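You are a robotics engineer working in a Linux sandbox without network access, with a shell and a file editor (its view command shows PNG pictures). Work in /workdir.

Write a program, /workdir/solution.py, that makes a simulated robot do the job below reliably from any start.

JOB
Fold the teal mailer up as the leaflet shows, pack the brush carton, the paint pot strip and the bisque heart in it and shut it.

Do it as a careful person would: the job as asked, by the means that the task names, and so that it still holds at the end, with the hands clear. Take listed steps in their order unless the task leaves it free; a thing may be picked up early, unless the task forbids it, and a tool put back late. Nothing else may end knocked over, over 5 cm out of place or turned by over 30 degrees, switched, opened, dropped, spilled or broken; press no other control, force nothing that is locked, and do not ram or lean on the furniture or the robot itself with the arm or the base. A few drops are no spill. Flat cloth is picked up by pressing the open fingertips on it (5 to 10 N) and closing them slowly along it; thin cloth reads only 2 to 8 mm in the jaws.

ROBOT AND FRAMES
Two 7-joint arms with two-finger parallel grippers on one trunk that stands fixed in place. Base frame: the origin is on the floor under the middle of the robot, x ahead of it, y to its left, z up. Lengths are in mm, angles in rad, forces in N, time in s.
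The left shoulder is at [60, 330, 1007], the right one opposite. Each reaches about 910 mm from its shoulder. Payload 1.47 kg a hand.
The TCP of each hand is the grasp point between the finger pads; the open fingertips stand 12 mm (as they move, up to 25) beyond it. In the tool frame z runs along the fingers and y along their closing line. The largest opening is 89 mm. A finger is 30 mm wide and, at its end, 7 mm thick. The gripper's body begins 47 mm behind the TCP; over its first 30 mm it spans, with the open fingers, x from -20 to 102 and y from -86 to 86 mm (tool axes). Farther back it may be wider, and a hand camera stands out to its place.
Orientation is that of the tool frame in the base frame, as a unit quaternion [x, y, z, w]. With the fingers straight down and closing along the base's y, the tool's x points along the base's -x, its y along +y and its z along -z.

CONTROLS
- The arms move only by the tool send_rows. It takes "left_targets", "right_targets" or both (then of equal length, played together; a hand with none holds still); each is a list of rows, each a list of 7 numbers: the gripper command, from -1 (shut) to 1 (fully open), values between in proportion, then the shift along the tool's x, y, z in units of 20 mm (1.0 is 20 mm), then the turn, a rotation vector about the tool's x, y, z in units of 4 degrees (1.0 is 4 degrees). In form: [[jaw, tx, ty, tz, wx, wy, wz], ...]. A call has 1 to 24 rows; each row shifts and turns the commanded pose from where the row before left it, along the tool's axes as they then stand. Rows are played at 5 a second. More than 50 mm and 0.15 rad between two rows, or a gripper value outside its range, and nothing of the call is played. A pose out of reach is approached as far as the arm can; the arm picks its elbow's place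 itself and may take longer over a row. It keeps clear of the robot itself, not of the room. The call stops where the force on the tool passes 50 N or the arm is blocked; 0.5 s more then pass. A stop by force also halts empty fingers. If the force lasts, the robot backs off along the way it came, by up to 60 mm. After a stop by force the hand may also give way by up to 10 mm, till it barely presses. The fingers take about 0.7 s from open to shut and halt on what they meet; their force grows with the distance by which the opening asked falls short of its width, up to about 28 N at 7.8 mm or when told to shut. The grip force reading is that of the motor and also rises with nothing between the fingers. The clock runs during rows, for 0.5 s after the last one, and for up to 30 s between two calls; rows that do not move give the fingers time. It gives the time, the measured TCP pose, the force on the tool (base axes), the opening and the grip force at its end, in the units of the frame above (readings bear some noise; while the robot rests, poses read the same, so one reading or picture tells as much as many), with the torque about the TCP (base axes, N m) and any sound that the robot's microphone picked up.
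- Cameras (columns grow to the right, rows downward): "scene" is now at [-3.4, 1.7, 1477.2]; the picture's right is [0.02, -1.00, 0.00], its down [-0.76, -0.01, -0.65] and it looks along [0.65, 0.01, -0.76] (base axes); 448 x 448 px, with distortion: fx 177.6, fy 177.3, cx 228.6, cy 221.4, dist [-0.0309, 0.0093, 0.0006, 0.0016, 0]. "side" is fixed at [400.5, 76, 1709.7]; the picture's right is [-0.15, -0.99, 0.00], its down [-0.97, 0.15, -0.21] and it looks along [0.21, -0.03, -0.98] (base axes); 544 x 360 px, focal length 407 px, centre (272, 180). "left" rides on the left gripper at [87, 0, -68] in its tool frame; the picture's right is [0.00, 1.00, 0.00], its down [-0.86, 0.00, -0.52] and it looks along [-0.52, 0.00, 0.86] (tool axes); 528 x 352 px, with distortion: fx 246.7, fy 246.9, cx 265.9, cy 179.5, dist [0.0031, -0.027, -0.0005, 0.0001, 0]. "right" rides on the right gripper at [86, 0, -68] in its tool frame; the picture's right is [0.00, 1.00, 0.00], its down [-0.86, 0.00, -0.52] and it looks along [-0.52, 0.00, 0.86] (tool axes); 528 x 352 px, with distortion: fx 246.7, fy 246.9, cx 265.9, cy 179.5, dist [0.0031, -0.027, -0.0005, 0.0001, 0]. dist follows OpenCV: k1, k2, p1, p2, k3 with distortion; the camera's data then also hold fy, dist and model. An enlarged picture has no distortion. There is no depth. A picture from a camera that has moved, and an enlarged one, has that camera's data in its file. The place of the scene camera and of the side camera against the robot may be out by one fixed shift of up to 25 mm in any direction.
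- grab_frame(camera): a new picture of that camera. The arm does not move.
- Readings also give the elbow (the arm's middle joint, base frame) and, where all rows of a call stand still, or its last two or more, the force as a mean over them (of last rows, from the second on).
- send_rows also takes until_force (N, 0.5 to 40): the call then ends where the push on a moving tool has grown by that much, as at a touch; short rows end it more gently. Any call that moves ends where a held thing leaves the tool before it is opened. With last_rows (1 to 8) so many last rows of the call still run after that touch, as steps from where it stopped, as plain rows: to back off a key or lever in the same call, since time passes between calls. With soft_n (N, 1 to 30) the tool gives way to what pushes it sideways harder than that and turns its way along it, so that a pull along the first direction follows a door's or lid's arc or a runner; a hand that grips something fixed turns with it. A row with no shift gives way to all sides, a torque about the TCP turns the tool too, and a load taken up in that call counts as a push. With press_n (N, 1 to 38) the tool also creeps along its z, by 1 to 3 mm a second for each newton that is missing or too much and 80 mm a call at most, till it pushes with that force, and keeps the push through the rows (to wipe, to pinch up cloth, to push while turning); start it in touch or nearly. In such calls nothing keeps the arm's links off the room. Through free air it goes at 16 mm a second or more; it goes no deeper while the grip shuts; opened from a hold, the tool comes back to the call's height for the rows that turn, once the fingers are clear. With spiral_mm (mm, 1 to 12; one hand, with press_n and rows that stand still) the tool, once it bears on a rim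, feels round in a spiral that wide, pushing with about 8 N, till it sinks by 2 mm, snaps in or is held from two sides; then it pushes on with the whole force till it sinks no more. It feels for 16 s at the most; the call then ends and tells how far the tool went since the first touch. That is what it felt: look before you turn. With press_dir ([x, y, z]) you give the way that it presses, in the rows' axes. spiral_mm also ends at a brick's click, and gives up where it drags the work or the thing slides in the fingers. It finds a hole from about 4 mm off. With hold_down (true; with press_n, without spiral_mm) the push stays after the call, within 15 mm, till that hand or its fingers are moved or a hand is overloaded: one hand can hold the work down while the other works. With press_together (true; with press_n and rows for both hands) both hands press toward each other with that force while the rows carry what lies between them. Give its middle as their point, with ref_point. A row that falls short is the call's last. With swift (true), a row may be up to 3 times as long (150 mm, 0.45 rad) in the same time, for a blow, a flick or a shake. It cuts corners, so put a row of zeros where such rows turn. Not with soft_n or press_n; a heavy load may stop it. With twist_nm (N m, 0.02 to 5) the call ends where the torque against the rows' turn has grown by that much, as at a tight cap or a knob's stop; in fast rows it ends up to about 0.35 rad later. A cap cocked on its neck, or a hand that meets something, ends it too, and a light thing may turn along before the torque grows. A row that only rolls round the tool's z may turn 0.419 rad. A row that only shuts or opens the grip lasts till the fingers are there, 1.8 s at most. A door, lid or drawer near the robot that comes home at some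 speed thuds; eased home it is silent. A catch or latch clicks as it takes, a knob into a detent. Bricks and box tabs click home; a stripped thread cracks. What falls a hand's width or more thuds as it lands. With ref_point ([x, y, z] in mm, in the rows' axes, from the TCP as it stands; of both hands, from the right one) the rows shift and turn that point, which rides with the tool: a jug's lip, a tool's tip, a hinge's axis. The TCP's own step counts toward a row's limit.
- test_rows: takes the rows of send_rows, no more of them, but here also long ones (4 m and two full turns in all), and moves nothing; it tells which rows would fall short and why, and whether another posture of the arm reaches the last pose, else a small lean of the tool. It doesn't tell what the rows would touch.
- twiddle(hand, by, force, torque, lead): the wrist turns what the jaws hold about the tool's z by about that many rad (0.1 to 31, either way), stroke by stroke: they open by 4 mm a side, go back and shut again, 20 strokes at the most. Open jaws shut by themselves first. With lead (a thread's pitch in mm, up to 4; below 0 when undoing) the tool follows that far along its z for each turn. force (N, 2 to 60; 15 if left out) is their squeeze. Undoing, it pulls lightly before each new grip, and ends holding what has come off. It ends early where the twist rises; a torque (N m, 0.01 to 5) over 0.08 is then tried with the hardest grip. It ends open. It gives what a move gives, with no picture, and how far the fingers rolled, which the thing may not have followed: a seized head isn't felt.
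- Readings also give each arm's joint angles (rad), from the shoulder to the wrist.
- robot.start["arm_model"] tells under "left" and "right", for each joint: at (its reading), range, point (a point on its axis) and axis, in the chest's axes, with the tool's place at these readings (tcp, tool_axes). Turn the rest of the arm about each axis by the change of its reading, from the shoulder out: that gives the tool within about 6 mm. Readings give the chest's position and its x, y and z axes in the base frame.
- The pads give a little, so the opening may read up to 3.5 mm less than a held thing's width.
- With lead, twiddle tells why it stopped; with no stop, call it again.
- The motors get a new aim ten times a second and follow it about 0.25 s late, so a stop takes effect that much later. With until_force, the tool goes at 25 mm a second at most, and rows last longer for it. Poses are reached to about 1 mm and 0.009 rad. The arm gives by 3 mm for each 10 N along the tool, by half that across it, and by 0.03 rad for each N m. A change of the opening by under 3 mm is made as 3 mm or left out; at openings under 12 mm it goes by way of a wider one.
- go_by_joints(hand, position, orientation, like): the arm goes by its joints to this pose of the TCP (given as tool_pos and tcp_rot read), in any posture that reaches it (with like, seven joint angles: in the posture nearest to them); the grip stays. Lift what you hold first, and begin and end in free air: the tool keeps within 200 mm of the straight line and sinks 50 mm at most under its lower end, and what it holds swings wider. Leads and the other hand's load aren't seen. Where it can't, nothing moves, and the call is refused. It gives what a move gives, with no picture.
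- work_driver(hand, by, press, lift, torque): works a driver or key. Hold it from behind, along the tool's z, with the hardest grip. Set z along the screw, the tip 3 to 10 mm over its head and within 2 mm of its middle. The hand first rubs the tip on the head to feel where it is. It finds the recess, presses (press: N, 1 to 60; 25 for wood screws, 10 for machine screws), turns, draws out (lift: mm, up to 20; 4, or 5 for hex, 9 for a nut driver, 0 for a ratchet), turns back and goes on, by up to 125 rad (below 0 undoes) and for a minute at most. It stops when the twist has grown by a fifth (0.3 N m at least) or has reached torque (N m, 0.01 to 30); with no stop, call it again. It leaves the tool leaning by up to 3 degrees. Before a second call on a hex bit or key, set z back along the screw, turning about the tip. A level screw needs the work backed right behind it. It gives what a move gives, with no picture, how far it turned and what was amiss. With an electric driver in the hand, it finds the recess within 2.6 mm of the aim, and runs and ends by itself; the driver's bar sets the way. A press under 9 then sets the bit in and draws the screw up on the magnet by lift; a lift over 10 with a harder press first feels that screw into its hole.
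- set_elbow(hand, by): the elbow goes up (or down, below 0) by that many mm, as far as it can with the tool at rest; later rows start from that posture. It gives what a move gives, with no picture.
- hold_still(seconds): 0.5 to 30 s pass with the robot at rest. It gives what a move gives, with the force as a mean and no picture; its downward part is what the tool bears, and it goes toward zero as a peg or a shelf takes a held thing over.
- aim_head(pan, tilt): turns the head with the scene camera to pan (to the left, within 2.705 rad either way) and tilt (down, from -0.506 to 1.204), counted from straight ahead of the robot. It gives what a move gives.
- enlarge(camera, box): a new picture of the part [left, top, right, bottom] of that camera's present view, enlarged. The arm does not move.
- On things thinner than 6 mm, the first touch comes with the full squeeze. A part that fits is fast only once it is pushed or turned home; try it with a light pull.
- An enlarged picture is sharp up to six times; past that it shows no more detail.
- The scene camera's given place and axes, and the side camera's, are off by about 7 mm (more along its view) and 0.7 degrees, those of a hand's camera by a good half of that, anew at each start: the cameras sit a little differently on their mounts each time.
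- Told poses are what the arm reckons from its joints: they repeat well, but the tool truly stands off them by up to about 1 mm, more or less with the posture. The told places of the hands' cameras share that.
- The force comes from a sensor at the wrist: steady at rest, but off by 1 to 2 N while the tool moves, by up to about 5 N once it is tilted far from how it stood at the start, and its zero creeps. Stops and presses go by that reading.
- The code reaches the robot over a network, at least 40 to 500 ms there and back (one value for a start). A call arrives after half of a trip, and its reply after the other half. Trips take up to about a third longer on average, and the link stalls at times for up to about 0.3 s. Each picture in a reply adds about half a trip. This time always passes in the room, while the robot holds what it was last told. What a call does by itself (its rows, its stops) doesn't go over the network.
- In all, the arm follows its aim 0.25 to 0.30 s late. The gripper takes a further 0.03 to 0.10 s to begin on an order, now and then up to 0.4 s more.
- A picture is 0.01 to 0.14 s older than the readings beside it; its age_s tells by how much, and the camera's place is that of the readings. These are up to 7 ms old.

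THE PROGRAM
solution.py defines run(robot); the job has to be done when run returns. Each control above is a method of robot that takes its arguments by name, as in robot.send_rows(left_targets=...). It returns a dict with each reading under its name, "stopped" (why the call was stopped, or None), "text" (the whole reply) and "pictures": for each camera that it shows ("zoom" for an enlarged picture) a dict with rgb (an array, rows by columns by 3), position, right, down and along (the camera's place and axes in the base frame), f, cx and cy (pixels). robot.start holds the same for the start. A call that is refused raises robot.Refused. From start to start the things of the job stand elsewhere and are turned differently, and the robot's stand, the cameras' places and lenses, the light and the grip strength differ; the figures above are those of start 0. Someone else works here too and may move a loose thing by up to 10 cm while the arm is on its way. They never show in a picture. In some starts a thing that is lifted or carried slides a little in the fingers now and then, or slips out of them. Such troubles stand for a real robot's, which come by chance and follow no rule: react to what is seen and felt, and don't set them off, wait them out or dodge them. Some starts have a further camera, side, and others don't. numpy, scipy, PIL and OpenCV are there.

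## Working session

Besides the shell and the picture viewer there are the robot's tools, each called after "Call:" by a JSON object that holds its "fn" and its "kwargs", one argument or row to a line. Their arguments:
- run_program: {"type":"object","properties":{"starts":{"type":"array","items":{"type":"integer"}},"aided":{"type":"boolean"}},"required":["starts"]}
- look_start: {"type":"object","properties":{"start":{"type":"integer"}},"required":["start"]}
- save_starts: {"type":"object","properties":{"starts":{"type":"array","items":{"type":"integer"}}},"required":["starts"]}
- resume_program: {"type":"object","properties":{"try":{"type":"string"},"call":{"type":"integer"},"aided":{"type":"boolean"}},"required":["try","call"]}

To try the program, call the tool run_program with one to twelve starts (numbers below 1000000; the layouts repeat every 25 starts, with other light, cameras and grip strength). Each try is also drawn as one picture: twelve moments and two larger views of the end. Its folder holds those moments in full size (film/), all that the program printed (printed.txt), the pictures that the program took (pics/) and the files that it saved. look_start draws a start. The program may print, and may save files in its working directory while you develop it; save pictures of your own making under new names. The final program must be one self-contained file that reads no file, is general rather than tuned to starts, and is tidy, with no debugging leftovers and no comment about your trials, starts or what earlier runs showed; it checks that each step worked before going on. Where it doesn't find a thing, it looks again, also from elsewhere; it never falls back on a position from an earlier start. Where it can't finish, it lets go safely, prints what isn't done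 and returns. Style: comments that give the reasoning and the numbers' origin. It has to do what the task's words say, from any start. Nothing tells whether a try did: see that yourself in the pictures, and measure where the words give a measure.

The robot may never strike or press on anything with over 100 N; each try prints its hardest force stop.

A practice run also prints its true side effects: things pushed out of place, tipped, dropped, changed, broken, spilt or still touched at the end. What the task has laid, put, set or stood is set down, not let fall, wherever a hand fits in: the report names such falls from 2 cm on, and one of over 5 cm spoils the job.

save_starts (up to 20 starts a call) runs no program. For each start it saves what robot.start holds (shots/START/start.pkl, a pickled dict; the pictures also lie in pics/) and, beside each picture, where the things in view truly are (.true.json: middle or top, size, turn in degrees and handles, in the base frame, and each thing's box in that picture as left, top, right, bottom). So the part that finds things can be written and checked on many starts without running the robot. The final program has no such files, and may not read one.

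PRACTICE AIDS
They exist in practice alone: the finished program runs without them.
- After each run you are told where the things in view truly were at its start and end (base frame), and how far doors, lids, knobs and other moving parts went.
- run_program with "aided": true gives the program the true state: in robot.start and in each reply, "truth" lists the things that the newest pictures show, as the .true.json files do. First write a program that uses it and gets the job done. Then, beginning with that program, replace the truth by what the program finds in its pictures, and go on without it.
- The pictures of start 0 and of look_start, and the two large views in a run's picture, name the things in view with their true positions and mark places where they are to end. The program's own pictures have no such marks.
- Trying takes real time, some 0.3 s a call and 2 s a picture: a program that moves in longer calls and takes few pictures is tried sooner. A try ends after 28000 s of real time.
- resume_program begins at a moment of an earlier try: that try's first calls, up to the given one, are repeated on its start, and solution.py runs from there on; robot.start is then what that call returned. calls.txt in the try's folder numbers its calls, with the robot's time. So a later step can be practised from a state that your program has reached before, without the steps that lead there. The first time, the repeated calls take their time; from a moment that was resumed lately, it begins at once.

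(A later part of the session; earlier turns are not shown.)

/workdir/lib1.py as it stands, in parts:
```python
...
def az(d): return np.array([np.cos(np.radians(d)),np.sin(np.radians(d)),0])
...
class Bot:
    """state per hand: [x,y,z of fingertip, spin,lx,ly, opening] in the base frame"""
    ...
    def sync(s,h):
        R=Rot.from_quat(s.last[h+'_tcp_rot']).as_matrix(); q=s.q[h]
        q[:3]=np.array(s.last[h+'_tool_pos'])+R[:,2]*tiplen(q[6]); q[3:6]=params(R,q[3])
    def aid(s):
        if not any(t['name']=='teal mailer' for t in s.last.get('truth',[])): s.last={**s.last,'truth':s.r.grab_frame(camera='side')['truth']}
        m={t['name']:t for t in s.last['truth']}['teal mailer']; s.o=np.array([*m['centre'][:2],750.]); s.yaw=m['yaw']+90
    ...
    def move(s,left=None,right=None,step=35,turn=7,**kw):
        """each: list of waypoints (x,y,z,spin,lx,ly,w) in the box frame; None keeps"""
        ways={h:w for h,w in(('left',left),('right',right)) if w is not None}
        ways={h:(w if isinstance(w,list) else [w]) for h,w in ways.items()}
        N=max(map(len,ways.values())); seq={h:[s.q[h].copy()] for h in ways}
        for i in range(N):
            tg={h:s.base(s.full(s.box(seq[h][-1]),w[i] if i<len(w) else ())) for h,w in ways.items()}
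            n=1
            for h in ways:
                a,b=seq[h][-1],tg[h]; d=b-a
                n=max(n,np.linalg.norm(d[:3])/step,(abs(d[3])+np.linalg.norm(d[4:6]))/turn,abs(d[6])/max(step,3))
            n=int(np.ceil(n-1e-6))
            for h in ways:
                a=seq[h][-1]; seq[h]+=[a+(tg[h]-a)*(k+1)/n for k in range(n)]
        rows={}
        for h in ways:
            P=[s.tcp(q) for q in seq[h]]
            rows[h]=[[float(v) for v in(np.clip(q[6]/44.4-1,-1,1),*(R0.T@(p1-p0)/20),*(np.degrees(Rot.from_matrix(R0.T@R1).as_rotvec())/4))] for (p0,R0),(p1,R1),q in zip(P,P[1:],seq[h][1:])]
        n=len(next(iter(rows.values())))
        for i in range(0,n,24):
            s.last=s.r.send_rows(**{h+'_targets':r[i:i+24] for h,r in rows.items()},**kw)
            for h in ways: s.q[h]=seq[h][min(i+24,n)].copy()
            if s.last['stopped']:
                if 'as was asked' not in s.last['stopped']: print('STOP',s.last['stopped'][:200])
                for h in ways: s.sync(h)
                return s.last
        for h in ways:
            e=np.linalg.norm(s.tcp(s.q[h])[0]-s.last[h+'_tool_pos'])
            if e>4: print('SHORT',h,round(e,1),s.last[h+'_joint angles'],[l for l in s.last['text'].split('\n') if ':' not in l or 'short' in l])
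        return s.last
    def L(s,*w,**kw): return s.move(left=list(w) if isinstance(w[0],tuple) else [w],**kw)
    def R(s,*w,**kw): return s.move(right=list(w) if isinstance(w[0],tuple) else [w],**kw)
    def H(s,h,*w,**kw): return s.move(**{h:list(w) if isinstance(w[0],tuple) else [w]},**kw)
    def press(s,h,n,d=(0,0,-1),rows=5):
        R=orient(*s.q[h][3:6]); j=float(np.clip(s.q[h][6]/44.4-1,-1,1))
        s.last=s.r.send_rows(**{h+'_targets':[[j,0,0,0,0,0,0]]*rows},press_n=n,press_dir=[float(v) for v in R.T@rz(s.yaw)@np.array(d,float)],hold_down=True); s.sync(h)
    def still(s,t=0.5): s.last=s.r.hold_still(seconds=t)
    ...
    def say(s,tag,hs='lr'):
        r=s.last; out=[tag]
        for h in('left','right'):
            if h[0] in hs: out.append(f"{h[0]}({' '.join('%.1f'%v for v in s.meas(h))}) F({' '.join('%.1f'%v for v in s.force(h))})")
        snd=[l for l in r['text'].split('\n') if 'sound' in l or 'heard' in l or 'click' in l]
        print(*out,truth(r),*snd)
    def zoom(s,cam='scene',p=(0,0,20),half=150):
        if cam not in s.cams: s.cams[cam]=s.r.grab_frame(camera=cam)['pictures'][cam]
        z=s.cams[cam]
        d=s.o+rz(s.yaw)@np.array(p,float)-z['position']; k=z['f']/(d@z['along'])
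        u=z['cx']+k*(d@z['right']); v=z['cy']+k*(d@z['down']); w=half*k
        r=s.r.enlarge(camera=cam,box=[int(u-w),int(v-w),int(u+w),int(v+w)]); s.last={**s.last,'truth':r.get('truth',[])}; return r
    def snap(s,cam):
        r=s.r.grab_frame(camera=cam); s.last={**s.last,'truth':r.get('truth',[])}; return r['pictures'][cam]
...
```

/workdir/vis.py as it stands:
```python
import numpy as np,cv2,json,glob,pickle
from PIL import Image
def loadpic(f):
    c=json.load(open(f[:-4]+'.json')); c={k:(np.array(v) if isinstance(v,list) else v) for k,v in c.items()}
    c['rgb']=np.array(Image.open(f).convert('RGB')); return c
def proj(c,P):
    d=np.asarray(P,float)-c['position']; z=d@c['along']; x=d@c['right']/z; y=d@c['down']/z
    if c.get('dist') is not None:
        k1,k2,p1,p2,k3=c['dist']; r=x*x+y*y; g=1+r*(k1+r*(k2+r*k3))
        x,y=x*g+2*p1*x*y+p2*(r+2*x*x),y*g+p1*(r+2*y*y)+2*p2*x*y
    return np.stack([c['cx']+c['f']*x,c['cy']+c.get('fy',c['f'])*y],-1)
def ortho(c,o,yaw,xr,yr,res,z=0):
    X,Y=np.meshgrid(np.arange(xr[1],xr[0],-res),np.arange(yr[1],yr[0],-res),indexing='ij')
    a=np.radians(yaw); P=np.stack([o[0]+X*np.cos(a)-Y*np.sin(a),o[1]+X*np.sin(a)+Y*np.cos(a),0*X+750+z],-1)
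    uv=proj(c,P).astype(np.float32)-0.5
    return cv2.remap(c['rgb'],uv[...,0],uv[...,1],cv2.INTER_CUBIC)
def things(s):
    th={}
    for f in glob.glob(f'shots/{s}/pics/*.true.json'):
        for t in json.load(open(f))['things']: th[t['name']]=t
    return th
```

View /workdir/v/a.png

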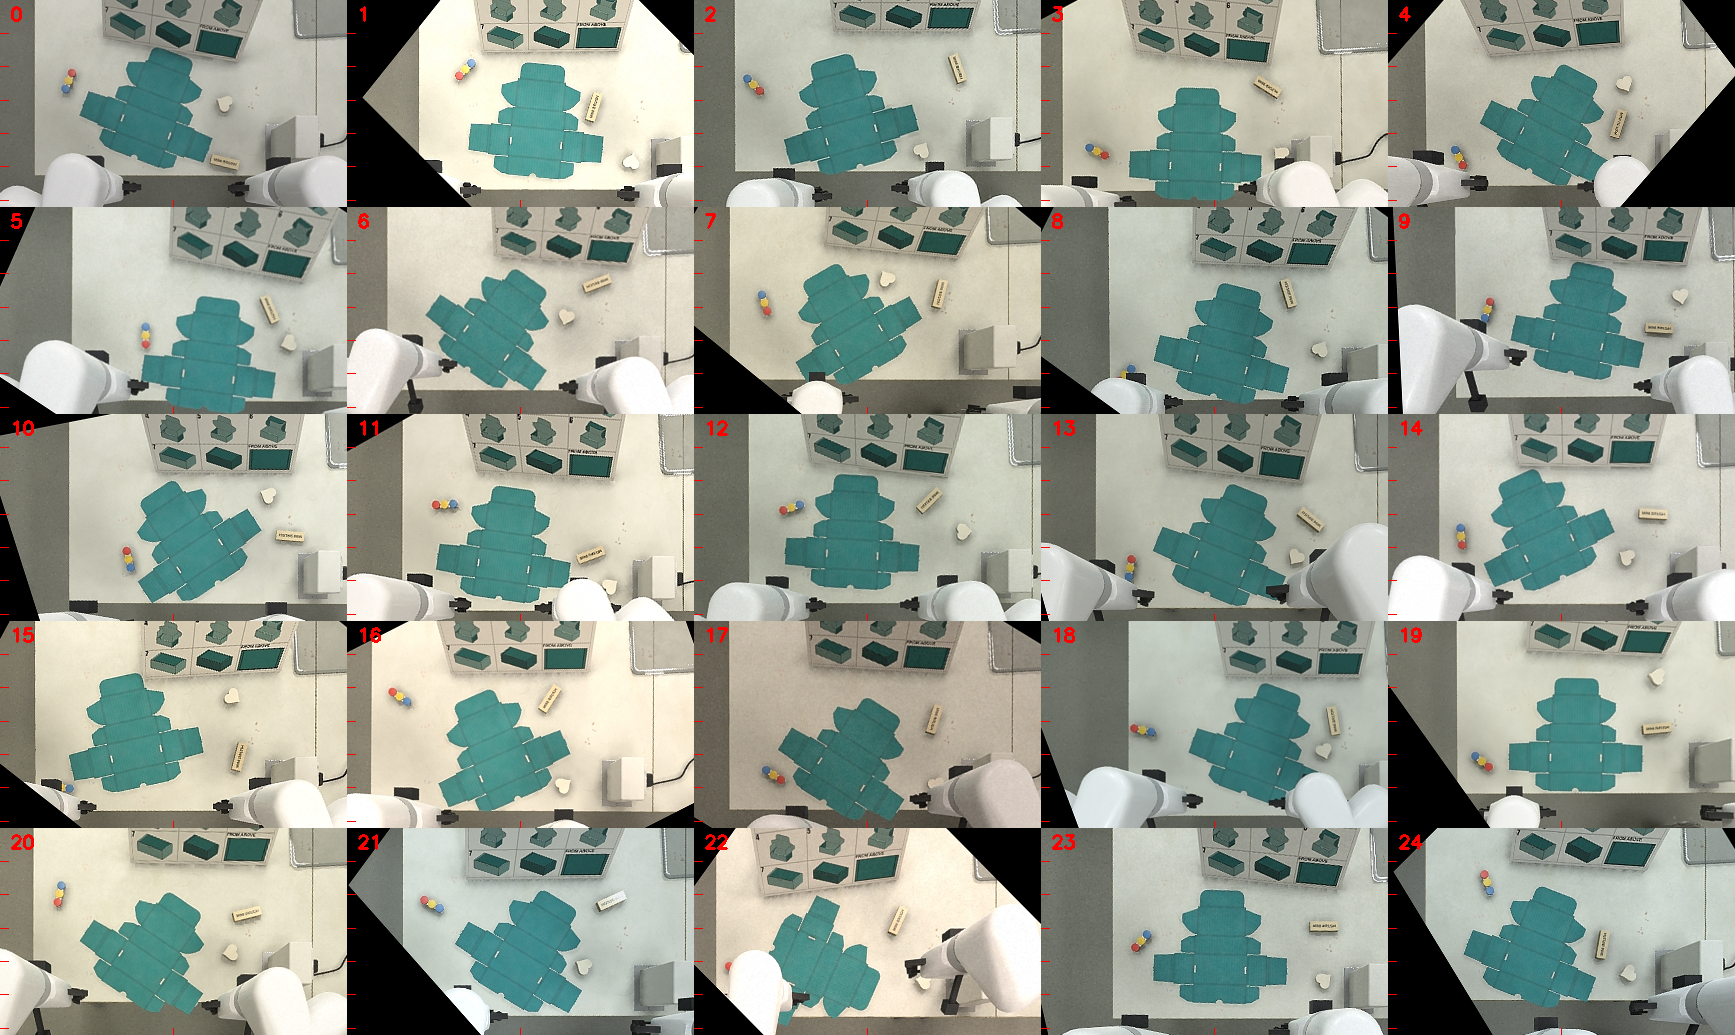

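```bash
cd /workdir; python3 - <<'E'
from vis import *
from scipy.optimize import least_squares
res=0.25
xr=(-115,250); yr=(-20,215)
ims=[]
for k in (5,7):
    c=loadpic(f'runs/003_start0/pics/00{k}_zoom.png')
    ims.append(ortho(c,(628,79),-20.7,xr,yr,res,2))
im=np.where(ims[0].sum(-1,keepdims=True)>0,ims[0],ims[1]).copy()
for x in range(-110,250,10):
    r=int((xr[1]-x)/res); cv2.line(im,(0,r),(im.shape[1],r),(255,255,0) if x%50==0 else (120,160,160),1)
    cv2.putText(im,str(x),(0,r),0,0.4,(255,0,0),1)
for y in range(-20,215,10):
    r=int((yr[1]-y)/res); cv2.line(im,(r,0),(r,im.shape[0]),(255,255,0) if y%50==0 else (120,160,160),1)
    cv2.putText(im,str(y),(r,12),0,0.4,(255,0,0),1)
Image.fromarray(im).save('v/a.png')
raw=np.where(ims[0].sum(-1,keepdims=True)>0,ims[0],ims[1]).astype(float)
m=((raw[...,1]-raw[...,0])>30).astype(np.uint8)
cs,_=cv2.findContours(m,cv2.RETR_CCOMP,cv2.CHAIN_APPROX_NONE)
for cn in sorted(cs,key=len)[-3:]:
    a=cv2.approxPolyDP(cn,2.5,True)[:,0]
    print([(round(xr[1]-v*res,1),round(yr[1]-u*res,1)) for u,v in a.tolist()])
E
```

```text
[(2.5, 78.0), (2.5, 76.0), (0.8, 74.5), (-18.5, 74.5), (-19.5, 75.8), (-19.5, 78.8), (-18.2, 79.8), (0.5, 79.8)]
[(228.0, -19.8), (228.2, 34.8), (224.2, 57.2), (221.5, 61.0), (214.8, 65.2), (208.5, 66.8), (180.2, 66.8), (178.8, 68.2), (178.0, 72.0), (172.2, 72.5), (170.8, 74.8), (156.8, 115.8), (154.5, 118.8), (132.2, 118.8), (121.5, 111.8), (112.0, 103.8), (103.8, 94.5), (98.5, 85.8), (96.0, 78.2), (95.5, 73.5), (93.5, 72.8), (92.8, 78.5), (89.8, 82.0), (89.0, 96.0), (75.8, 118.2), (104.8, -19.8)]
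[(104.2, -19.8), (74.8, 120.0), (45.2, 120.5), (41.8, 118.8), (39.5, 115.5), (39.8, 81.5), (38.2, 80.2), (36.8, 81.5), (36.2, 84.8), (38.0, 91.0), (37.5, 138.0), (36.8, 139.5), (34.0, 140.0), (33.0, 141.8), (30.5, 199.0), (28.8, 199.8), (4.0, 199.5), (0.0, 201.2), (-14.5, 200.8), (-15.8, 201.5), (-20.8, 199.8), (-46.5, 199.8), (-49.0, 169.2), (-49.8, 142.5), (-50.5, 140.5), (-53.8, 139.8), (-54.2, 138.8), (-54.8, 91.5), (-53.2, 84.8), (-54.0, 81.2), (-56.0, 80.8), (-56.8, 81.5), (-56.5, 116.5), (-61.2, 120.8), (-91.0, 120.5), (-106.0, 95.8), (-106.8, 82.2), (-109.0, 79.0), (-109.2, 14.2), (-108.5, 12.8), (-103.8, 11.2), (-100.0, 7.5), (-98.5, 1.0), (-99.8, -3.2), (-102.5, -6.5), (-108.8, -9.2), (-109.2, -19.8)]
```

View /workdir/v/a.png

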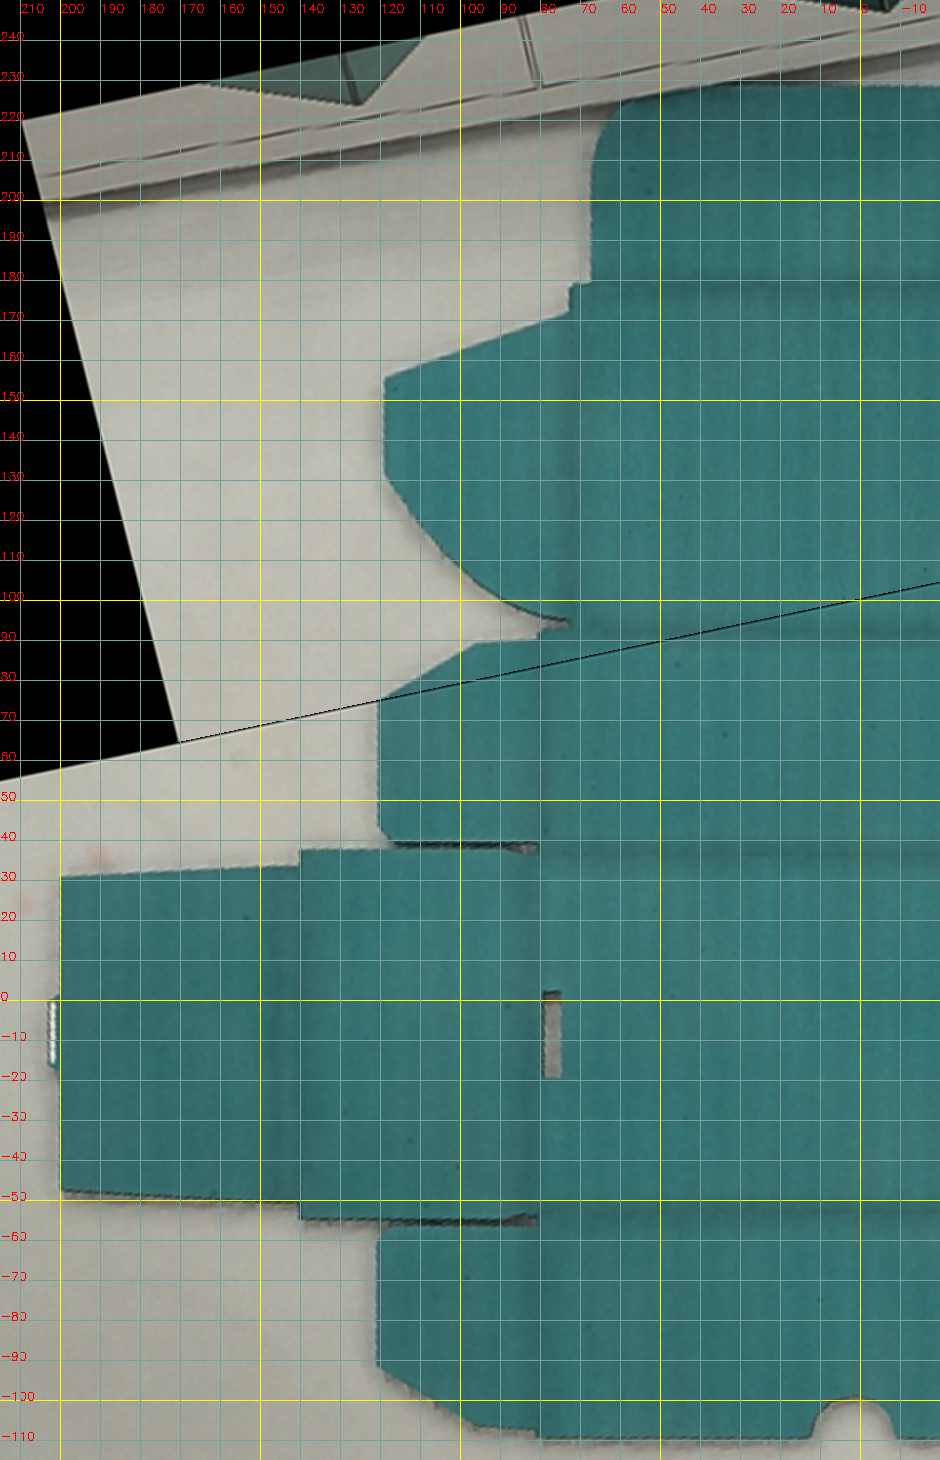

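```bash
cd /workdir
cat lib1.py > solution.py; cat >> solution.py <<'E'
def run(robot):
    B=Bot(robot); B.aid()
    B.move(left=(20,200,200,180,0,0,0),right=(30,0,100,150,0,0,80))
    B.R(_,_,12); B.R(_,_,-5,until_force=3,step=2); B.say('touch','r')
    B.R(_,_,_,press_n=8); B.say('press','r')
    B.R(_,_,_,120,press_n=8,turn=4); B.say('turn','r')
    B.R(_,_,_,153,press_n=8,turn=4); B.say('turn','r')
    B.R(-52,_,_,153,press_n=8,step=8); B.say('drag','r')
    B.sync('right'); B.R(_,_,60); B.aid()
    B.move(left=(150,160,60,180,0,45,0),right=(-88,-30,30,180,0,-10,0))
    for z in (8,2,-2,-5,-8):
        B.R(_,_,z,step=3); B.still(); B.say('seesaw','r')
    B.zoom('scene',(50,0,0),220)
    B.snap('left')
    print([ (t['name'],t['centre']) for t in B.last['truth'] if 'wing' in t['name'] or 'back' in t['name']])
E
```

```text
(no output)
```

Call:
{"fn": "run_program", "kwargs": {
  "starts": [12],
  "aided": true
}}

```text
start 12: the program ran to its end; ended at 28 s after 21 calls; force stops 0; side effects: kit box front is still touched; picture: runs/010_start12/film.png
truly, at the start (base frame, mm): teal mailer middle [577.0, 56.0, 751.0], turned -93.0 degrees; brush carton middle [738.0, -177.0, 758.0], turned 134.0 degrees; teal mailer inside top [581.0, 56.0, 753.0], turned -93.0 degrees; paint pot strip middle [717.0, 236.0, 758.0], turned -71.0 degrees; bisque heart middle [645.0, -281.0, 758.0], turned 4.0 degrees; teal mailer left front ear middle [511.0, 159.0, 751.0], turned to -0.0 degrees (shut 90.0, open 0.0); teal mailer front wall middle [504.0, 60.0, 751.0], turned to 0.0 degrees (shut 90.0, open 0.0); teal mailer right front ear middle [499.0, -39.0, 751.0], turned to -0.0 degrees (shut 90.0, open 0.0); teal mailer right inner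 wall middle [568.0, -119.0, 751.0], turned to -0.0 degrees (shut 90.0, open 0.0); teal mailer left outer wall middle [584.0, 168.0, 751.0], turned to -0.0 degrees (shut 90.0, open 0.0); teal mailer left wall top middle [585.0, 200.0, 751.0], turned to -0.0 degrees (shut 90.0, open 0.0); teal mailer right wall top middle [569.0, -88.0, 751.0], turned to -0.0 degrees (shut 90.0, open 0.0); teal mailer left inner wall middle [587.0, 231.0, 751.0], turned to -0.0 degrees (shut 90.0, open 0.0); teal mailer right outer wall middle [571.0, -56.0, 751.0], turned to -0.0 degrees (shut 90.0, open 0.0); drying fan plug middle [515.0, -422.0, 865.0], turned 0.0 degrees; teal mailer left back ear middle [655.0, 151.0, 751.0], turned to 0.0 degrees (shut 90.0, open 0.0)
truly, at the end (base frame, mm): teal mailer middle [515.0, 68.0, 753.0], turned -91.0 degrees; brush carton middle [738.0, -177.0, 758.0], turned 134.0 degrees; teal mailer inside top [519.0, 68.0, 754.0], turned -91.0 degrees; paint pot strip middle [717.0, 236.0, 758.0], turned -71.0 degrees; bisque heart middle [645.0, -281.0, 758.0], turned 4.0 degrees; teal mailer front wall middle [441.0, 70.0, 752.0], turned to -1.4 degrees (shut 90.0, open 0.0); teal mailer right front ear middle [440.0, -29.0, 752.0], turned to 1.4 degrees (shut 90.0, open 0.0); teal mailer left lid wing middle [663.0, 157.0, 754.0], turned to 0.2 degrees (shut 90.0, open 0.0); teal mailer right outer wall middle [512.0, -44.0, 753.0], turned to 0.1 degrees (shut 90.0, open 0.0); teal mailer left back ear middle [590.0, 166.0, 753.0], turned to 0.4 degrees (shut 90.0, open 0.0); teal mailer left front ear middle [445.0, 169.0, 752.0], turned to 0.2 degrees (shut 90.0, open 0.0); teal mailer right wall top middle [511.0, -76.0, 753.0], turned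 to -0.0 degrees (shut 90.0, open 0.0); teal mailer left inner wall middle [519.0, 243.0, 753.0], turned to -0.0 degrees (shut 90.0, open 0.0); teal mailer left wall top middle [519.0, 212.0, 753.0], turned to -0.0 degrees (shut 90.0, open 0.0); teal mailer right inner wall middle [511.0, -107.0, 753.0], turned to -0.0 degrees (shut 90.0, open 0.0); teal mailer back wall middle [589.0, 66.0, 753.0], turned to 0.0 degrees (shut 90.0, open 0.0)
truly, parts that move: teal mailer left front ear turns from 90 (shut) to 0 (open) degrees: -0 at the start, -0 to 0.2 on the way, 0.2 at the end; teal mailer front wall turns from 90 (shut) to 0 (open) degrees: 0 at the start, -1.4 to 0.2 on the way, -1.4 at the end; teal mailer right front ear turns from 90 (shut) to 0 (open) degrees: -0 at the start, -0 to 1.4 on the way, 1.4 at the end; teal mailer right inner wall turns from 90 (shut) to 0 (open) degrees: -0 at the start, -0 to -0 on the way, -0 at the end; teal mailer left outer wall turns from 90 (shut) to 0 (open) degrees: -0 at the start, -0 to 0.2 on the way, 0.2 at the end; teal mailer left wall top turns from 90 (shut) to 0 (open) degrees: -0 at the start, -0 to -0 on the way, -0 at the end; teal mailer right wall top turns from 90 (shut) to 0 (open) degrees: -0 at the start, -0 to -0 on the way, -0 at the end; teal mailer left inner wall turns from 90 (shut) to 0 (open) degrees: -0 at the start, -0 to -0 on the way, -0 at the end
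touch r(30.2 -0.2 3.7) F(0.0 -0.1 2.0) M[577, 56, 751] -3 t0 
press r(30.3 -0.1 3.6) F(-1.1 -0.8 5.0) M[577, 56, 751] -3 t0 
turn r(31.2 1.0 3.3) F(-0.8 -0.1 7.6) M[577, 57, 751] -4 t0 
turn r(32.4 1.3 2.6) F(1.3 0.4 8.8) M[577, 57, 751] -4 t0 
drag r(-49.0 -0.6 1.6) F(2.1 -0.8 6.1) M[514, 67, 751] -1 t0 lbe=0
SHORT right 6.3 [1.227, 0.735, -0.679, 1.6, 0.529, 0.991, -2.239] []
SHORT right 5.6 [1.306, 0.393, -0.555, 2.152, 0.592, 0.611, -2.81] []
SHORT right 5.1 [1.297, 0.452, -0.538, 2.147, 0.668, 0.578, -2.868] []
seesaw r(-91.5 -30.1 4.1) F(0.1 1.0 1.3) M[513, 67, 751] -1 t0 lbe=0
seesaw r(-91.3 -30.0 3.5) F(-3.7 -2.5 12.1) M[514, 67, 752] -1 t0 F=-1 lbe=0
SHORT right 5.8 [1.288, 0.454, -0.529, 2.147, 0.675, 0.569, -2.873] []
seesaw r(-90.5 -29.2 3.2) F(-5.4 -4.0 19.6) M[514, 68, 753] -1 t0 F=-1 rfe=0
SHORT right 8.5 [1.288, 0.454, -0.527, 2.145, 0.675, 0.569, -2.873] []
seesaw r(-90.4 -29.2 3.1) F(-7.4 -5.7 24.1) M[515, 68, 753] -1 t0 F=-1 rfe=1
SHORT right 11.2 [1.285, 0.454, -0.525, 2.145, 0.677, 0.567, -2.875] []
seesaw r(-90.0 -28.8 3.0) F(-9.5 -7.3 30.2) M[515, 68, 753] -1 t0 F=-1 rfe=1
[('teal mailer left lid wing', [663.0, 157.0, 754.0]), ('teal mailer left back ear', [590.0, 166.0, 753.0]), ('teal mailer back wall', [589.0, 66.0, 753.0])]
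```

```bash
cd /workdir; python3 - <<'E'
s=open('lib1.py').read()
s=s.replace("""            if e>4: print('SHORT'""","""            if e>1.5 and np.linalg.norm(s.last[h+'_force'])<2 and 'press_n' not in kw: s.sync(h)
            if e>7: print('SHORT'""")
open('lib1.py','w').write(s)
E
cat lib1.py > solution.py; cat >> solution.py <<'E'
def run(robot):
    B=Bot(robot); B.aid()
    B.move(left=(20,200,200,180,0,0,0),right=(0,0,60,180,0,0,0))
    for n,step,lean,w in((4,4,0,0),(10,4,0,0),(20,4,0,0),(10,12,0,0),(10,4,25,0),(10,4,0,60)):
        B.aid(); B.R(0,0,25,180,0,-lean,w); B.R(_,_,13); B.R(_,_,-5,until_force=3,step=2)
        B.R(_,_,_,press_n=n); B.R(_,_,_,press_n=n);B.sync('right'); B.say(f'n{n} s{step} l{lean} w{w}','r')
        B.R(-50,_,_,press_n=n,step=step); B.sync('right'); B.say('  drag','r')
        B.R(0,_,_,press_n=n,step=step); B.sync('right'); B.say('  back','r')
        B.R(_,_,25)
    B.aid()
    B.move(left=(0,112,30,180,0,10,0),right=(0,-112,30,180,0,-10,0))
    for h in('left','right'): B.H(h,_,_,12); B.H(h,_,_,-5,until_force=3,step=2)
    def both(n,a):
        w={h:[(*(sg*112*az(90+t))[:2],_,180+t) for t in a] for h,sg in(('left',1),('right',-1))}
        B.move(**w,press_n=n,step=5); B.sync('left'); B.sync('right'); B.say('both')
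    both(8,[0,0,0]); both(8,[5,10,15,20]); both(8,[15,10,5,0])
E
```

```text
(no output)
```

Call:
{"fn": "run_program", "kwargs": {
  "starts": [12],
  "aided": true
}}

```text
start 12: the program ran to its end; ended at 92 s after 57 calls; force stops 0; side effects: kit box right side is still touched; kit box left side is still touched; picture: runs/011_start12/film.png
truly, at the start (base frame, mm): teal mailer middle [577.0, 56.0, 751.0], turned -93.0 degrees; brush carton middle [738.0, -177.0, 758.0], turned 134.0 degrees; teal mailer inside top [581.0, 56.0, 753.0], turned -93.0 degrees; paint pot strip middle [717.0, 236.0, 758.0], turned -71.0 degrees; bisque heart middle [645.0, -281.0, 758.0], turned 4.0 degrees; teal mailer left front ear middle [511.0, 159.0, 751.0], turned to -0.0 degrees (shut 90.0, open 0.0); teal mailer front wall middle [504.0, 60.0, 751.0], turned to 0.0 degrees (shut 90.0, open 0.0); teal mailer right front ear middle [499.0, -39.0, 751.0], turned to -0.0 degrees (shut 90.0, open 0.0); teal mailer right inner wall middle [568.0, -119.0, 751.0], turned to -0.0 degrees (shut 90.0, open 0.0); teal mailer left outer wall middle [584.0, 168.0, 751.0], turned to -0.0 degrees (shut 90.0, open 0.0); teal mailer left wall top middle [585.0, 200.0, 751.0], turned to -0.0 degrees (shut 90.0, open 0.0); teal mailer right wall top middle [569.0, -88.0, 751.0], turned to -0.0 degrees (shut 90.0, open 0.0); teal mailer left inner wall middle [587.0, 231.0, 751.0], turned to -0.0 degrees (shut 90.0, open 0.0); teal mailer right outer wall middle [571.0, -56.0, 751.0], turned to -0.0 degrees (shut 90.0, open 0.0); drying fan plug middle [515.0, -422.0, 865.0], turned 0.0 degrees; teal mailer left back ear middle [655.0, 151.0, 751.0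], turned to 0.0 degrees (shut 90.0, open 0.0)
truly, at the end (base frame, mm): teal mailer middle [566.0, 89.0, 751.0], turned -91.0 degrees; brush carton middle [738.0, -177.0, 758.0], turned 134.0 degrees; teal mailer inside top [570.0, 89.0, 753.0], turned -91.0 degrees; paint pot strip middle [717.0, 256.0, 758.0], turned -63.0 degrees; bisque heart middle [645.0, -281.0, 758.0], turned 4.0 degrees; teal mailer right outer wall middle [564.0, -23.0, 751.0], turned to -0.0 degrees (shut 90.0, open 0.0); teal mailer left outer wall middle [567.0, 201.0, 751.0], turned to -0.0 degrees (shut 90.0, open 0.0); teal mailer right wall top middle [564.0, -55.0, 751.0], turned to 0.4 degrees (shut 90.0, open 0.0); teal mailer left wall top middle [567.0, 233.0, 751.0], turned to 0.4 degrees (shut 90.0, open 0.0); teal mailer right inner wall middle [563.0, -86.0, 752.0], turned to 0.0 degrees (shut 90.0, open 0.0); teal mailer left inner wall middle [568.0, 264.0, 752.0], turned to 0.0 degrees (shut 90.0, open 0.0); teal mailer left front ear middle [494.0, 190.0, 752.0], turned to 0.1 degrees (shut 90.0, open 0.0); teal mailer right front ear middle [492.0, -9.0, 752.0], turned to 0.1 degrees (shut 90.0, open 0.0); teal mailer right back ear middle [637.0, -11.0, 752.0], turned to 0.4 degrees (shut 90.0, open 0.0); teal mailer left back ear middle [639.0, 188.0, 752.0], turned to 0.4 degrees (shut 90.0, open 0.0); teal mailer front wall middle [492.0, 90.0, 752.0], turned to 0.3 degrees (shut 90.0, open 0.0)
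truly, parts that move: teal mailer left front ear turns from 90 (shut) to 0 (open) degrees: -0 at the start, -0 to 0.1 on the way, 0.1 at the end; teal mailer front wall turns from 90 (shut) to 0 (open) degrees: 0 at the start, 0 to 0.3 on the way, 0.3 at the end; teal mailer right front ear turns from 90 (shut) to 0 (open) degrees: -0 at the start, -0 to 0.1 on the way, 0.1 at the end; teal mailer right inner wall turns from 90 (shut) to 0 (open) degrees: -0 at the start, -0 to -0 on the way, 0 at the end; teal mailer left outer wall turns from 90 (shut) to 0 (open) degrees: -0 at the start, -0 to 0.4 on the way, -0 at the end; teal mailer left wall top turns from 90 (shut) to 0 (open) degrees: -0 at the start, -0 to 0.4 on the way, 0.4 at the end; teal mailer right wall top turns from 90 (shut) to 0 (open) degrees: -0 at the start, -0 to 0.4 on the way, 0.4 at the end; teal mailer left inner wall turns from 90 (shut) to 0 (open) degrees: -0 at the start, -0 to -0 on the way, 0 at the end
n4 s4 l0 w0 r(-0.2 -0.1 3.3) F(-0.9 -0.4 4.0) M[578, 56, 751] -3 t0 
  drag r(-49.0 0.1 3.4) F(1.4 -0.3 5.4) M[555, 59, 751] -3 t0 
  back r(0.0 -0.4 3.4) F(-1.9 -0.1 3.9) M[580, 59, 751] -3 t0 
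n10 s4 l0 w0 r(0.8 1.0 3.3) F(-1.9 -1.5 7.6) M[580, 60, 751] -3 t0 
  drag r(-44.9 1.6 3.3) F(4.3 -0.9 9.9) M[554, 63, 751] -3 t0 
  back r(-6.1 2.9 3.5) F(-3.1 0.4 9.8) M[577, 65, 751] -3 t0 
n20 s4 l0 w0 r(1.0 1.1 3.1) F(-4.7 -2.3 14.3) M[578, 65, 751] -3 t0 
SHORT right 9.5 [1.134, 0.813, -0.562, 1.557, 0.51, 0.899, -2.683] []
  drag r(-40.2 1.6 3.0) F(7.1 -0.3 19.6) M[549, 68, 751] -3 t0 
SHORT right 10.9 [1.038, 0.895, -0.527, 1.388, 0.497, 0.983, -2.691] []
  back r(-10.5 5.6 3.0) F(-7.8 -1.0 19.4) M[571, 72, 751] -3 t0 
SHORT right 14.6 [1.04, 0.874, -0.531, 1.4, 0.478, 0.995, -2.686] []
n10 s12 l0 w0 r(1.0 0.3 3.4) F(-1.5 -0.1 7.5) M[572, 73, 751] -3 t0 
  drag r(-45.6 0.2 3.4) F(4.2 0.5 9.4) M[543, 75, 751] -3 t0 
  back r(-4.7 1.5 3.4) F(-1.6 1.0 4.7) M[571, 76, 751] -2 t0 
n10 s4 l25 w0 r(1.3 1.4 4.8) F(-0.9 -2.0 6.9) M[571, 77, 751] -2 t0 
  drag r(-43.6 4.8 4.5) F(4.3 -1.5 10.2) M[543, 81, 751] -3 t0 
SHORT right 7.2 [0.597, 0.698, 0.01, 1.705, 0.677, 0.567, -3.054] []
  back r(-7.1 7.6 4.3) F(-4.5 -0.8 12.1) M[572, 85, 751] -2 t0 
SHORT right 7.8 [0.564, 0.672, 0.045, 1.712, 0.606, 0.579, -2.995] []
n10 s4 l0 w60 r(-0.7 0.2 3.7) F(-2.1 -1.1 7.6) M[573, 85, 751] -2 t0 
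  drag r(-44.5 0.6 2.2) F(4.5 0.1 10.5) M[530, 88, 751] -2 t0 
SHORT right 7.5 [0.808, 0.869, -0.171, 1.344, 0.168, 0.937, -2.508] []
  back r(-7.2 1.7 0.0) F(-3.6 -0.0 9.1) M[563, 89, 751] -2 t0 
STOP stopped in row 1 (right hand): the held thing left the tool; the commanded pose is now the measured one
both l(1.6 112.3 2.7) F(-1.9 1.9 7.8) r(0.7 -111.7 3.6) F(-2.2 -2.5 7.8) M[564, 89, 751] -2 t0 
both l(-35.0 104.8 3.2) F(3.4 1.0 7.6) r(37.7 -103.8 4.3) F(-2.6 -0.8 8.8) M[566, 90, 751] 12 t0 
both l(-4.7 111.7 2.6) F(-3.5 0.9 8.8) r(4.4 -112.4 3.6) F(2.9 -0.4 8.5) M[566, 89, 751] -1 t0
```

```bash
cd /workdir
tail -4 runs/009_start3/calls.txt; cat lib1.py > solution.py; cat >> solution.py <<'E'
def run(robot):
    B=Bot(robot); B.aid()
    B.R(-100,_,60); B.L(_,_,20); B.L(40,35,20,180,15,35); B.L(_,_,12); B.L(_,_,-5,until_force=3,step=2); B.press('left',15)
    def put(a,r=45,lean=-20):
        t=np.radians(a); n=np.array([np.sin(t),np.cos(t)]); d=np.array([-np.cos(t),np.sin(t)])
        c=np.array([-45.5,1.5])+r*d-1.5*n
        l=np.radians(lean); u=np.array([np.cos(l),-np.sin(l)])
        c=c-15*u*(1 if a<180+lean else -1)
        B.R(c[0],-35,c[1],180,lean,-10,step=3); B.still(); B.say(f'a{a}','r')
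    B.R(-105,-35,35,180,-20,-10)
    for a in (75,90,105,120,135,150,120,90,70): put(a)
    for a in (100,130,150,160,165,130,100,75): put(a)
    for a in (100,130,150,160): put(a)
    B.R(_,_,8,step=2); B.still(); B.say('down','r');
    B.R(_,_,4,step=2); B.still(); B.say('down','r'); B.still(5); B.say('down','r');
    for a in (160,130,100,75): put(a)
    B.still(20); B.say('wait','r')
E
```

```text
70 107.6 s hold_still
71 118.2 s hold_still
72 138.8 s hold_still
73 139.0 s enlarge
```

Call:
{"fn": "resume_program", "kwargs": {
  "try": "runs/009_start3",
  "call": 70,
  "aided": true
}}

```text
start 3: the program ran to its end; ended at 230 s after 63 calls; force stops 0; side effects: kit box is still touched; kit box back is still touched; picture: runs/012_start3/film.png
truly, at the start (base frame, mm): teal mailer middle [505.0, 60.0, 751.0], turned -92.0 degrees; brush carton middle [744.0, -162.0, 758.0], turned -123.0 degrees; teal mailer inside top [509.0, 60.0, 753.0], turned -92.0 degrees; paint pot strip middle [551.0, 357.0, 758.0], turned 63.0 degrees; bisque heart middle [542.0, -198.0, 758.0], turned 140.0 degrees; drying fan plug middle [515.0, -322.0, 865.0], turned 0.0 degrees; teal mailer right inner wall middle [498.0, -115.0, 751.0], turned to -0.0 degrees (shut 90.0, open 0.0); teal mailer right wall top middle [499.0, -84.0, 751.0], turned to -0.0 degrees (shut 90.0, open 0.0); teal mailer left front ear middle [436.0, 162.0, 751.0], turned to -0.0 degrees (shut 90.0, open 0.0); teal mailer right front ear middle [429.0, -36.0, 751.0], turned to -0.0 degrees (shut 90.0, open 0.0); teal mailer right outer wall middle [501.0, -52.0, 751.0], turned to -0.0 degrees (shut 90.0, open 0.0); teal mailer left wall top middle [510.0, 204.0,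 751.0], turned to -0.0 degrees (shut 90.0, open 0.0); teal mailer left inner wall middle [512.0, 235.0, 751.0], turned to -0.0 degrees (shut 90.0, open 0.0); teal mailer left outer wall middle [509.0, 172.0, 751.0], turned to -0.0 degrees (shut 90.0, open 0.0); teal mailer right back ear middle [573.0, -42.0, 751.0], turned to 0.0 degrees (shut 90.0, open 0.0); teal mailer front wall middle [431.0, 63.0, 751.0], turned to -0.0 degrees (shut 90.0, open 0.0)
truly, at the end (base frame, mm): teal mailer middle [540.0, 49.0, 752.0], turned -72.0 degrees; brush carton middle [744.0, -162.0, 758.0], turned -123.0 degrees; teal mailer inside top [543.0, 50.0, 753.0], turned -72.0 degrees; paint pot strip middle [551.0, 357.0, 758.0], turned 63.0 degrees; bisque heart middle [542.0, -198.0, 758.0], turned 140.0 degrees; teal mailer back wall middle [610.0, 71.0, 752.0], turned to 0.1 degrees (shut 90.0, open 0.0); teal mailer left back ear middle [579.0, 165.0, 752.0], turned to 0.2 degrees (shut 90.0, open 0.0); teal mailer front wall middle [498.0, 35.0, 780.0], turned to 93.4 degrees (shut 90.0, open 0.0); teal mailer left outer wall middle [506.0, 155.0, 752.0], turned to 0.2 degrees (shut 90.0, open 0.0); teal mailer left front ear middle [458.0, 123.0, 779.0], turned to -35.3 degrees (shut 90.0, open 0.0); teal mailer left wall top middle [496.0, 186.0, 752.0], turned to -0.1 degrees (shut 90.0, open 0.0); teal mailer left lid wing middle [651.0, 181.0, 752.0], turned to 0.0 degrees (shut 90.0, open 0.0); teal mailer lid middle [679.0, 93.0, 752.0], turned to -0.1 degrees (shut 90.0, open 0.0); teal mailer right front ear middle [516.0, -59.0, 779.0], turned to -35.3 degrees (shut 90.0, open 0.0); teal mailer left inner wall middle [487.0, 215.0, 752.0], turned to -0.2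 degrees (shut 90.0, open 0.0); teal mailer right back ear middle [639.0, -24.0, 752.0], turned to 1.1 degrees (shut 90.0, open 0.0)
truly, parts that move: teal mailer right inner wall turns from 90 (shut) to 0 (open) degrees: -0 at the start, -0 to -0 on the way, -0 at the end; teal mailer right wall top turns from 90 (shut) to 0 (open) degrees: -0 at the start, -0.2 to 0.1 on the way, -0.2 at the end; teal mailer left front ear turns from 90 (shut) to 0 (open) degrees: -0 at the start, -65.5 to -0 on the way, -35.3 at the end; teal mailer right front ear turns from 90 (shut) to 0 (open) degrees: -0 at the start, -65.5 to -0 on the way, -35.3 at the end; teal mailer right outer wall turns from 90 (shut) to 0 (open) degrees: -0 at the start, -0 to 1 on the way, 0.9 at the end; teal mailer left wall top turns from 90 (shut) to 0 (open) degrees: -0 at the start, -0.1 to -0 on the way, -0.1 at the end; teal mailer left inner wall turns from 90 (shut) to 0 (open) degrees: -0 at the start, -0.2 to -0 on the way, -0.2 at the end; teal mailer left outer wall turns from 90 (shut) to 0 (open) degrees: -0 at the start, -0 to 1.5 on the way, 0.2 at the end
 lo=1
a105 r(-50.2 -34.8 40.0) F(-2.8 -1.3 0.9) M[513, 57, 753] 1 t2 F=100 B=2 lo=1
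a120 r(-39.4 -35.3 36.3) F(-3.2 -1.1 1.2) M[514, 57, 753] 1 t1 F=115 B=1 lo=1
a135 r(-30.0 -35.1 29.5) F(-3.1 -1.3 1.6) M[514, 57, 752] 1 t1 F=130 B=1
a150 r(-22.4 -34.3 23.7) F(-5.1 -2.7 6.0) M[516, 56, 751] 2 t0 F=140 lfe=-7 rfe=-7
a120 r(-39.5 -35.6 36.6) F(-2.0 -0.9 0.1) M[516, 56, 753] 2 t2 F=111 B=2 lfe=-1 rfe=-1
a90 r(-61.4 -35.2 42.4) F(-0.7 -0.3 0.1) M[516, 56, 752] 2 t1 F=82 B=1 lfe=-1 rfe=-1
a70 r(-77.2 -35.4 38.9) F(-0.2 -0.3 -0.1) M[516, 56, 752] 2 t1 F=79 B=1 lfe=-1 rfe=-1
a100 r(-54.0 -34.9 41.3) F(-1.4 -0.2 -0.2) M[516, 56, 752] 2 t1 F=91 B=1 lfe=-1 rfe=-1
a130 r(-33.0 -34.8 32.0) F(-1.3 -0.4 1.6) M[516, 56, 751] 2 t0 F=122 lfe=-1 rfe=-1
a150 r(-23.3 -34.7 23.0) F(-5.3 -1.8 5.8) M[516, 56, 751] 2 t0 F=140 lfe=-7 rfe=-7
a160 r(7.7 -34.1 25.2) F(-6.0 -1.0 4.1) M[536, 50, 751] 15 t0 F=142 lfe=-15 rfe=-15 ro=1
a165 r(9.0 -33.7 23.5) F(-6.6 -1.4 7.1) M[536, 50, 751] 15 t0 F=144 lfe=-22 rfe=-22 ro=1
a130 r(-32.2 -35.3 31.4) F(-0.4 -0.4 -0.1) M[536, 50, 752] 15 t0 F=88 lfe=-8 rfe=-8 ro=1
a100 r(-53.5 -34.7 40.9) F(-0.3 -0.5 -0.1) M[536, 50, 752] 15 t0 F=85 lfe=-8 rfe=-8 ro=1
a75 r(-72.7 -34.8 39.7) F(-0.2 -0.4 -0.0) M[536, 50, 752] 15 t0 F=85 lfe=-8 rfe=-8 rbe=1
a100 r(-53.9 -34.1 41.1) F(-0.4 -0.4 -0.1) M[536, 50, 752] 15 t0 F=85 lfe=-8 rfe=-8 ro=1
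a130 r(-32.9 -34.9 31.5) F(-1.1 -0.1 -0.1) M[536, 50, 752] 15 t0 F=88 lfe=-8 rfe=-8 ro=1
a150 r(-22.1 -34.8 20.3) F(-1.7 -0.7 1.6) M[536, 50, 751] 15 t0 F=109 lfe=-8 rfe=-8 ro=1
a160 r(8.1 -33.2 24.4) F(-5.0 -0.7 2.8) M[540, 49, 751] 17 t0 F=140 lfe=-12 rfe=-12 ro=1
SHORT right 11.5 [0.661, 0.443, -0.031, 2.171, -0.419, 0.134, -2.1] []
down r(12.3 -31.8 18.4) F(-3.0 -2.5 14.0) M[540, 49, 751] 17 t0 F=149 lfe=-35 rfe=-35 ro=1
SHORT right 12.6 [0.668, 0.456, -0.042, 2.166, -0.424, 0.122, -2.094] []
down r(13.5 -31.2 13.7) F(0.1 -1.0 11.9) M[540, 49, 751] 17 t0 F=156 lfe=-60 rfe=-60 ro=1
down r(13.1 -31.3 12.2) F(0.3 -0.2 10.1) M[540, 49, 751] 17 t0 F=157 lfe=-66 rfe=-66 ro=1
a160 r(9.1 -34.5 23.2) F(-1.6 -1.3 0.7) M[540, 49, 752] 17 t0 F=142 lfe=-35 rfe=-35 ro=1
a130 r(-34.0 -34.0 31.9) F(-0.3 -0.3 -0.1) M[540, 49, 752] 17 t0 F=93 lfe=-35 rfe=-35 ro=1
a100 r(-53.4 -35.1 40.8) F(-0.3 -0.4 -0.2) M[540, 49, 752] 18 t0 F=93 lfe=-35 rfe=-35 rbe=1
a75 r(-73.2 -35.5 38.9) F(-0.2 -0.3 -0.2) M[540, 49, 752] 18 t0 F=93 lfe=-35 rfe=-35 rbe=1
wait r(-73.2 -35.5 39.0) F(-0.2 -0.3 -0.2) M[540, 49, 752] 18 t0 F=93 lfe=-35 rfe=-35 rbe=1
```

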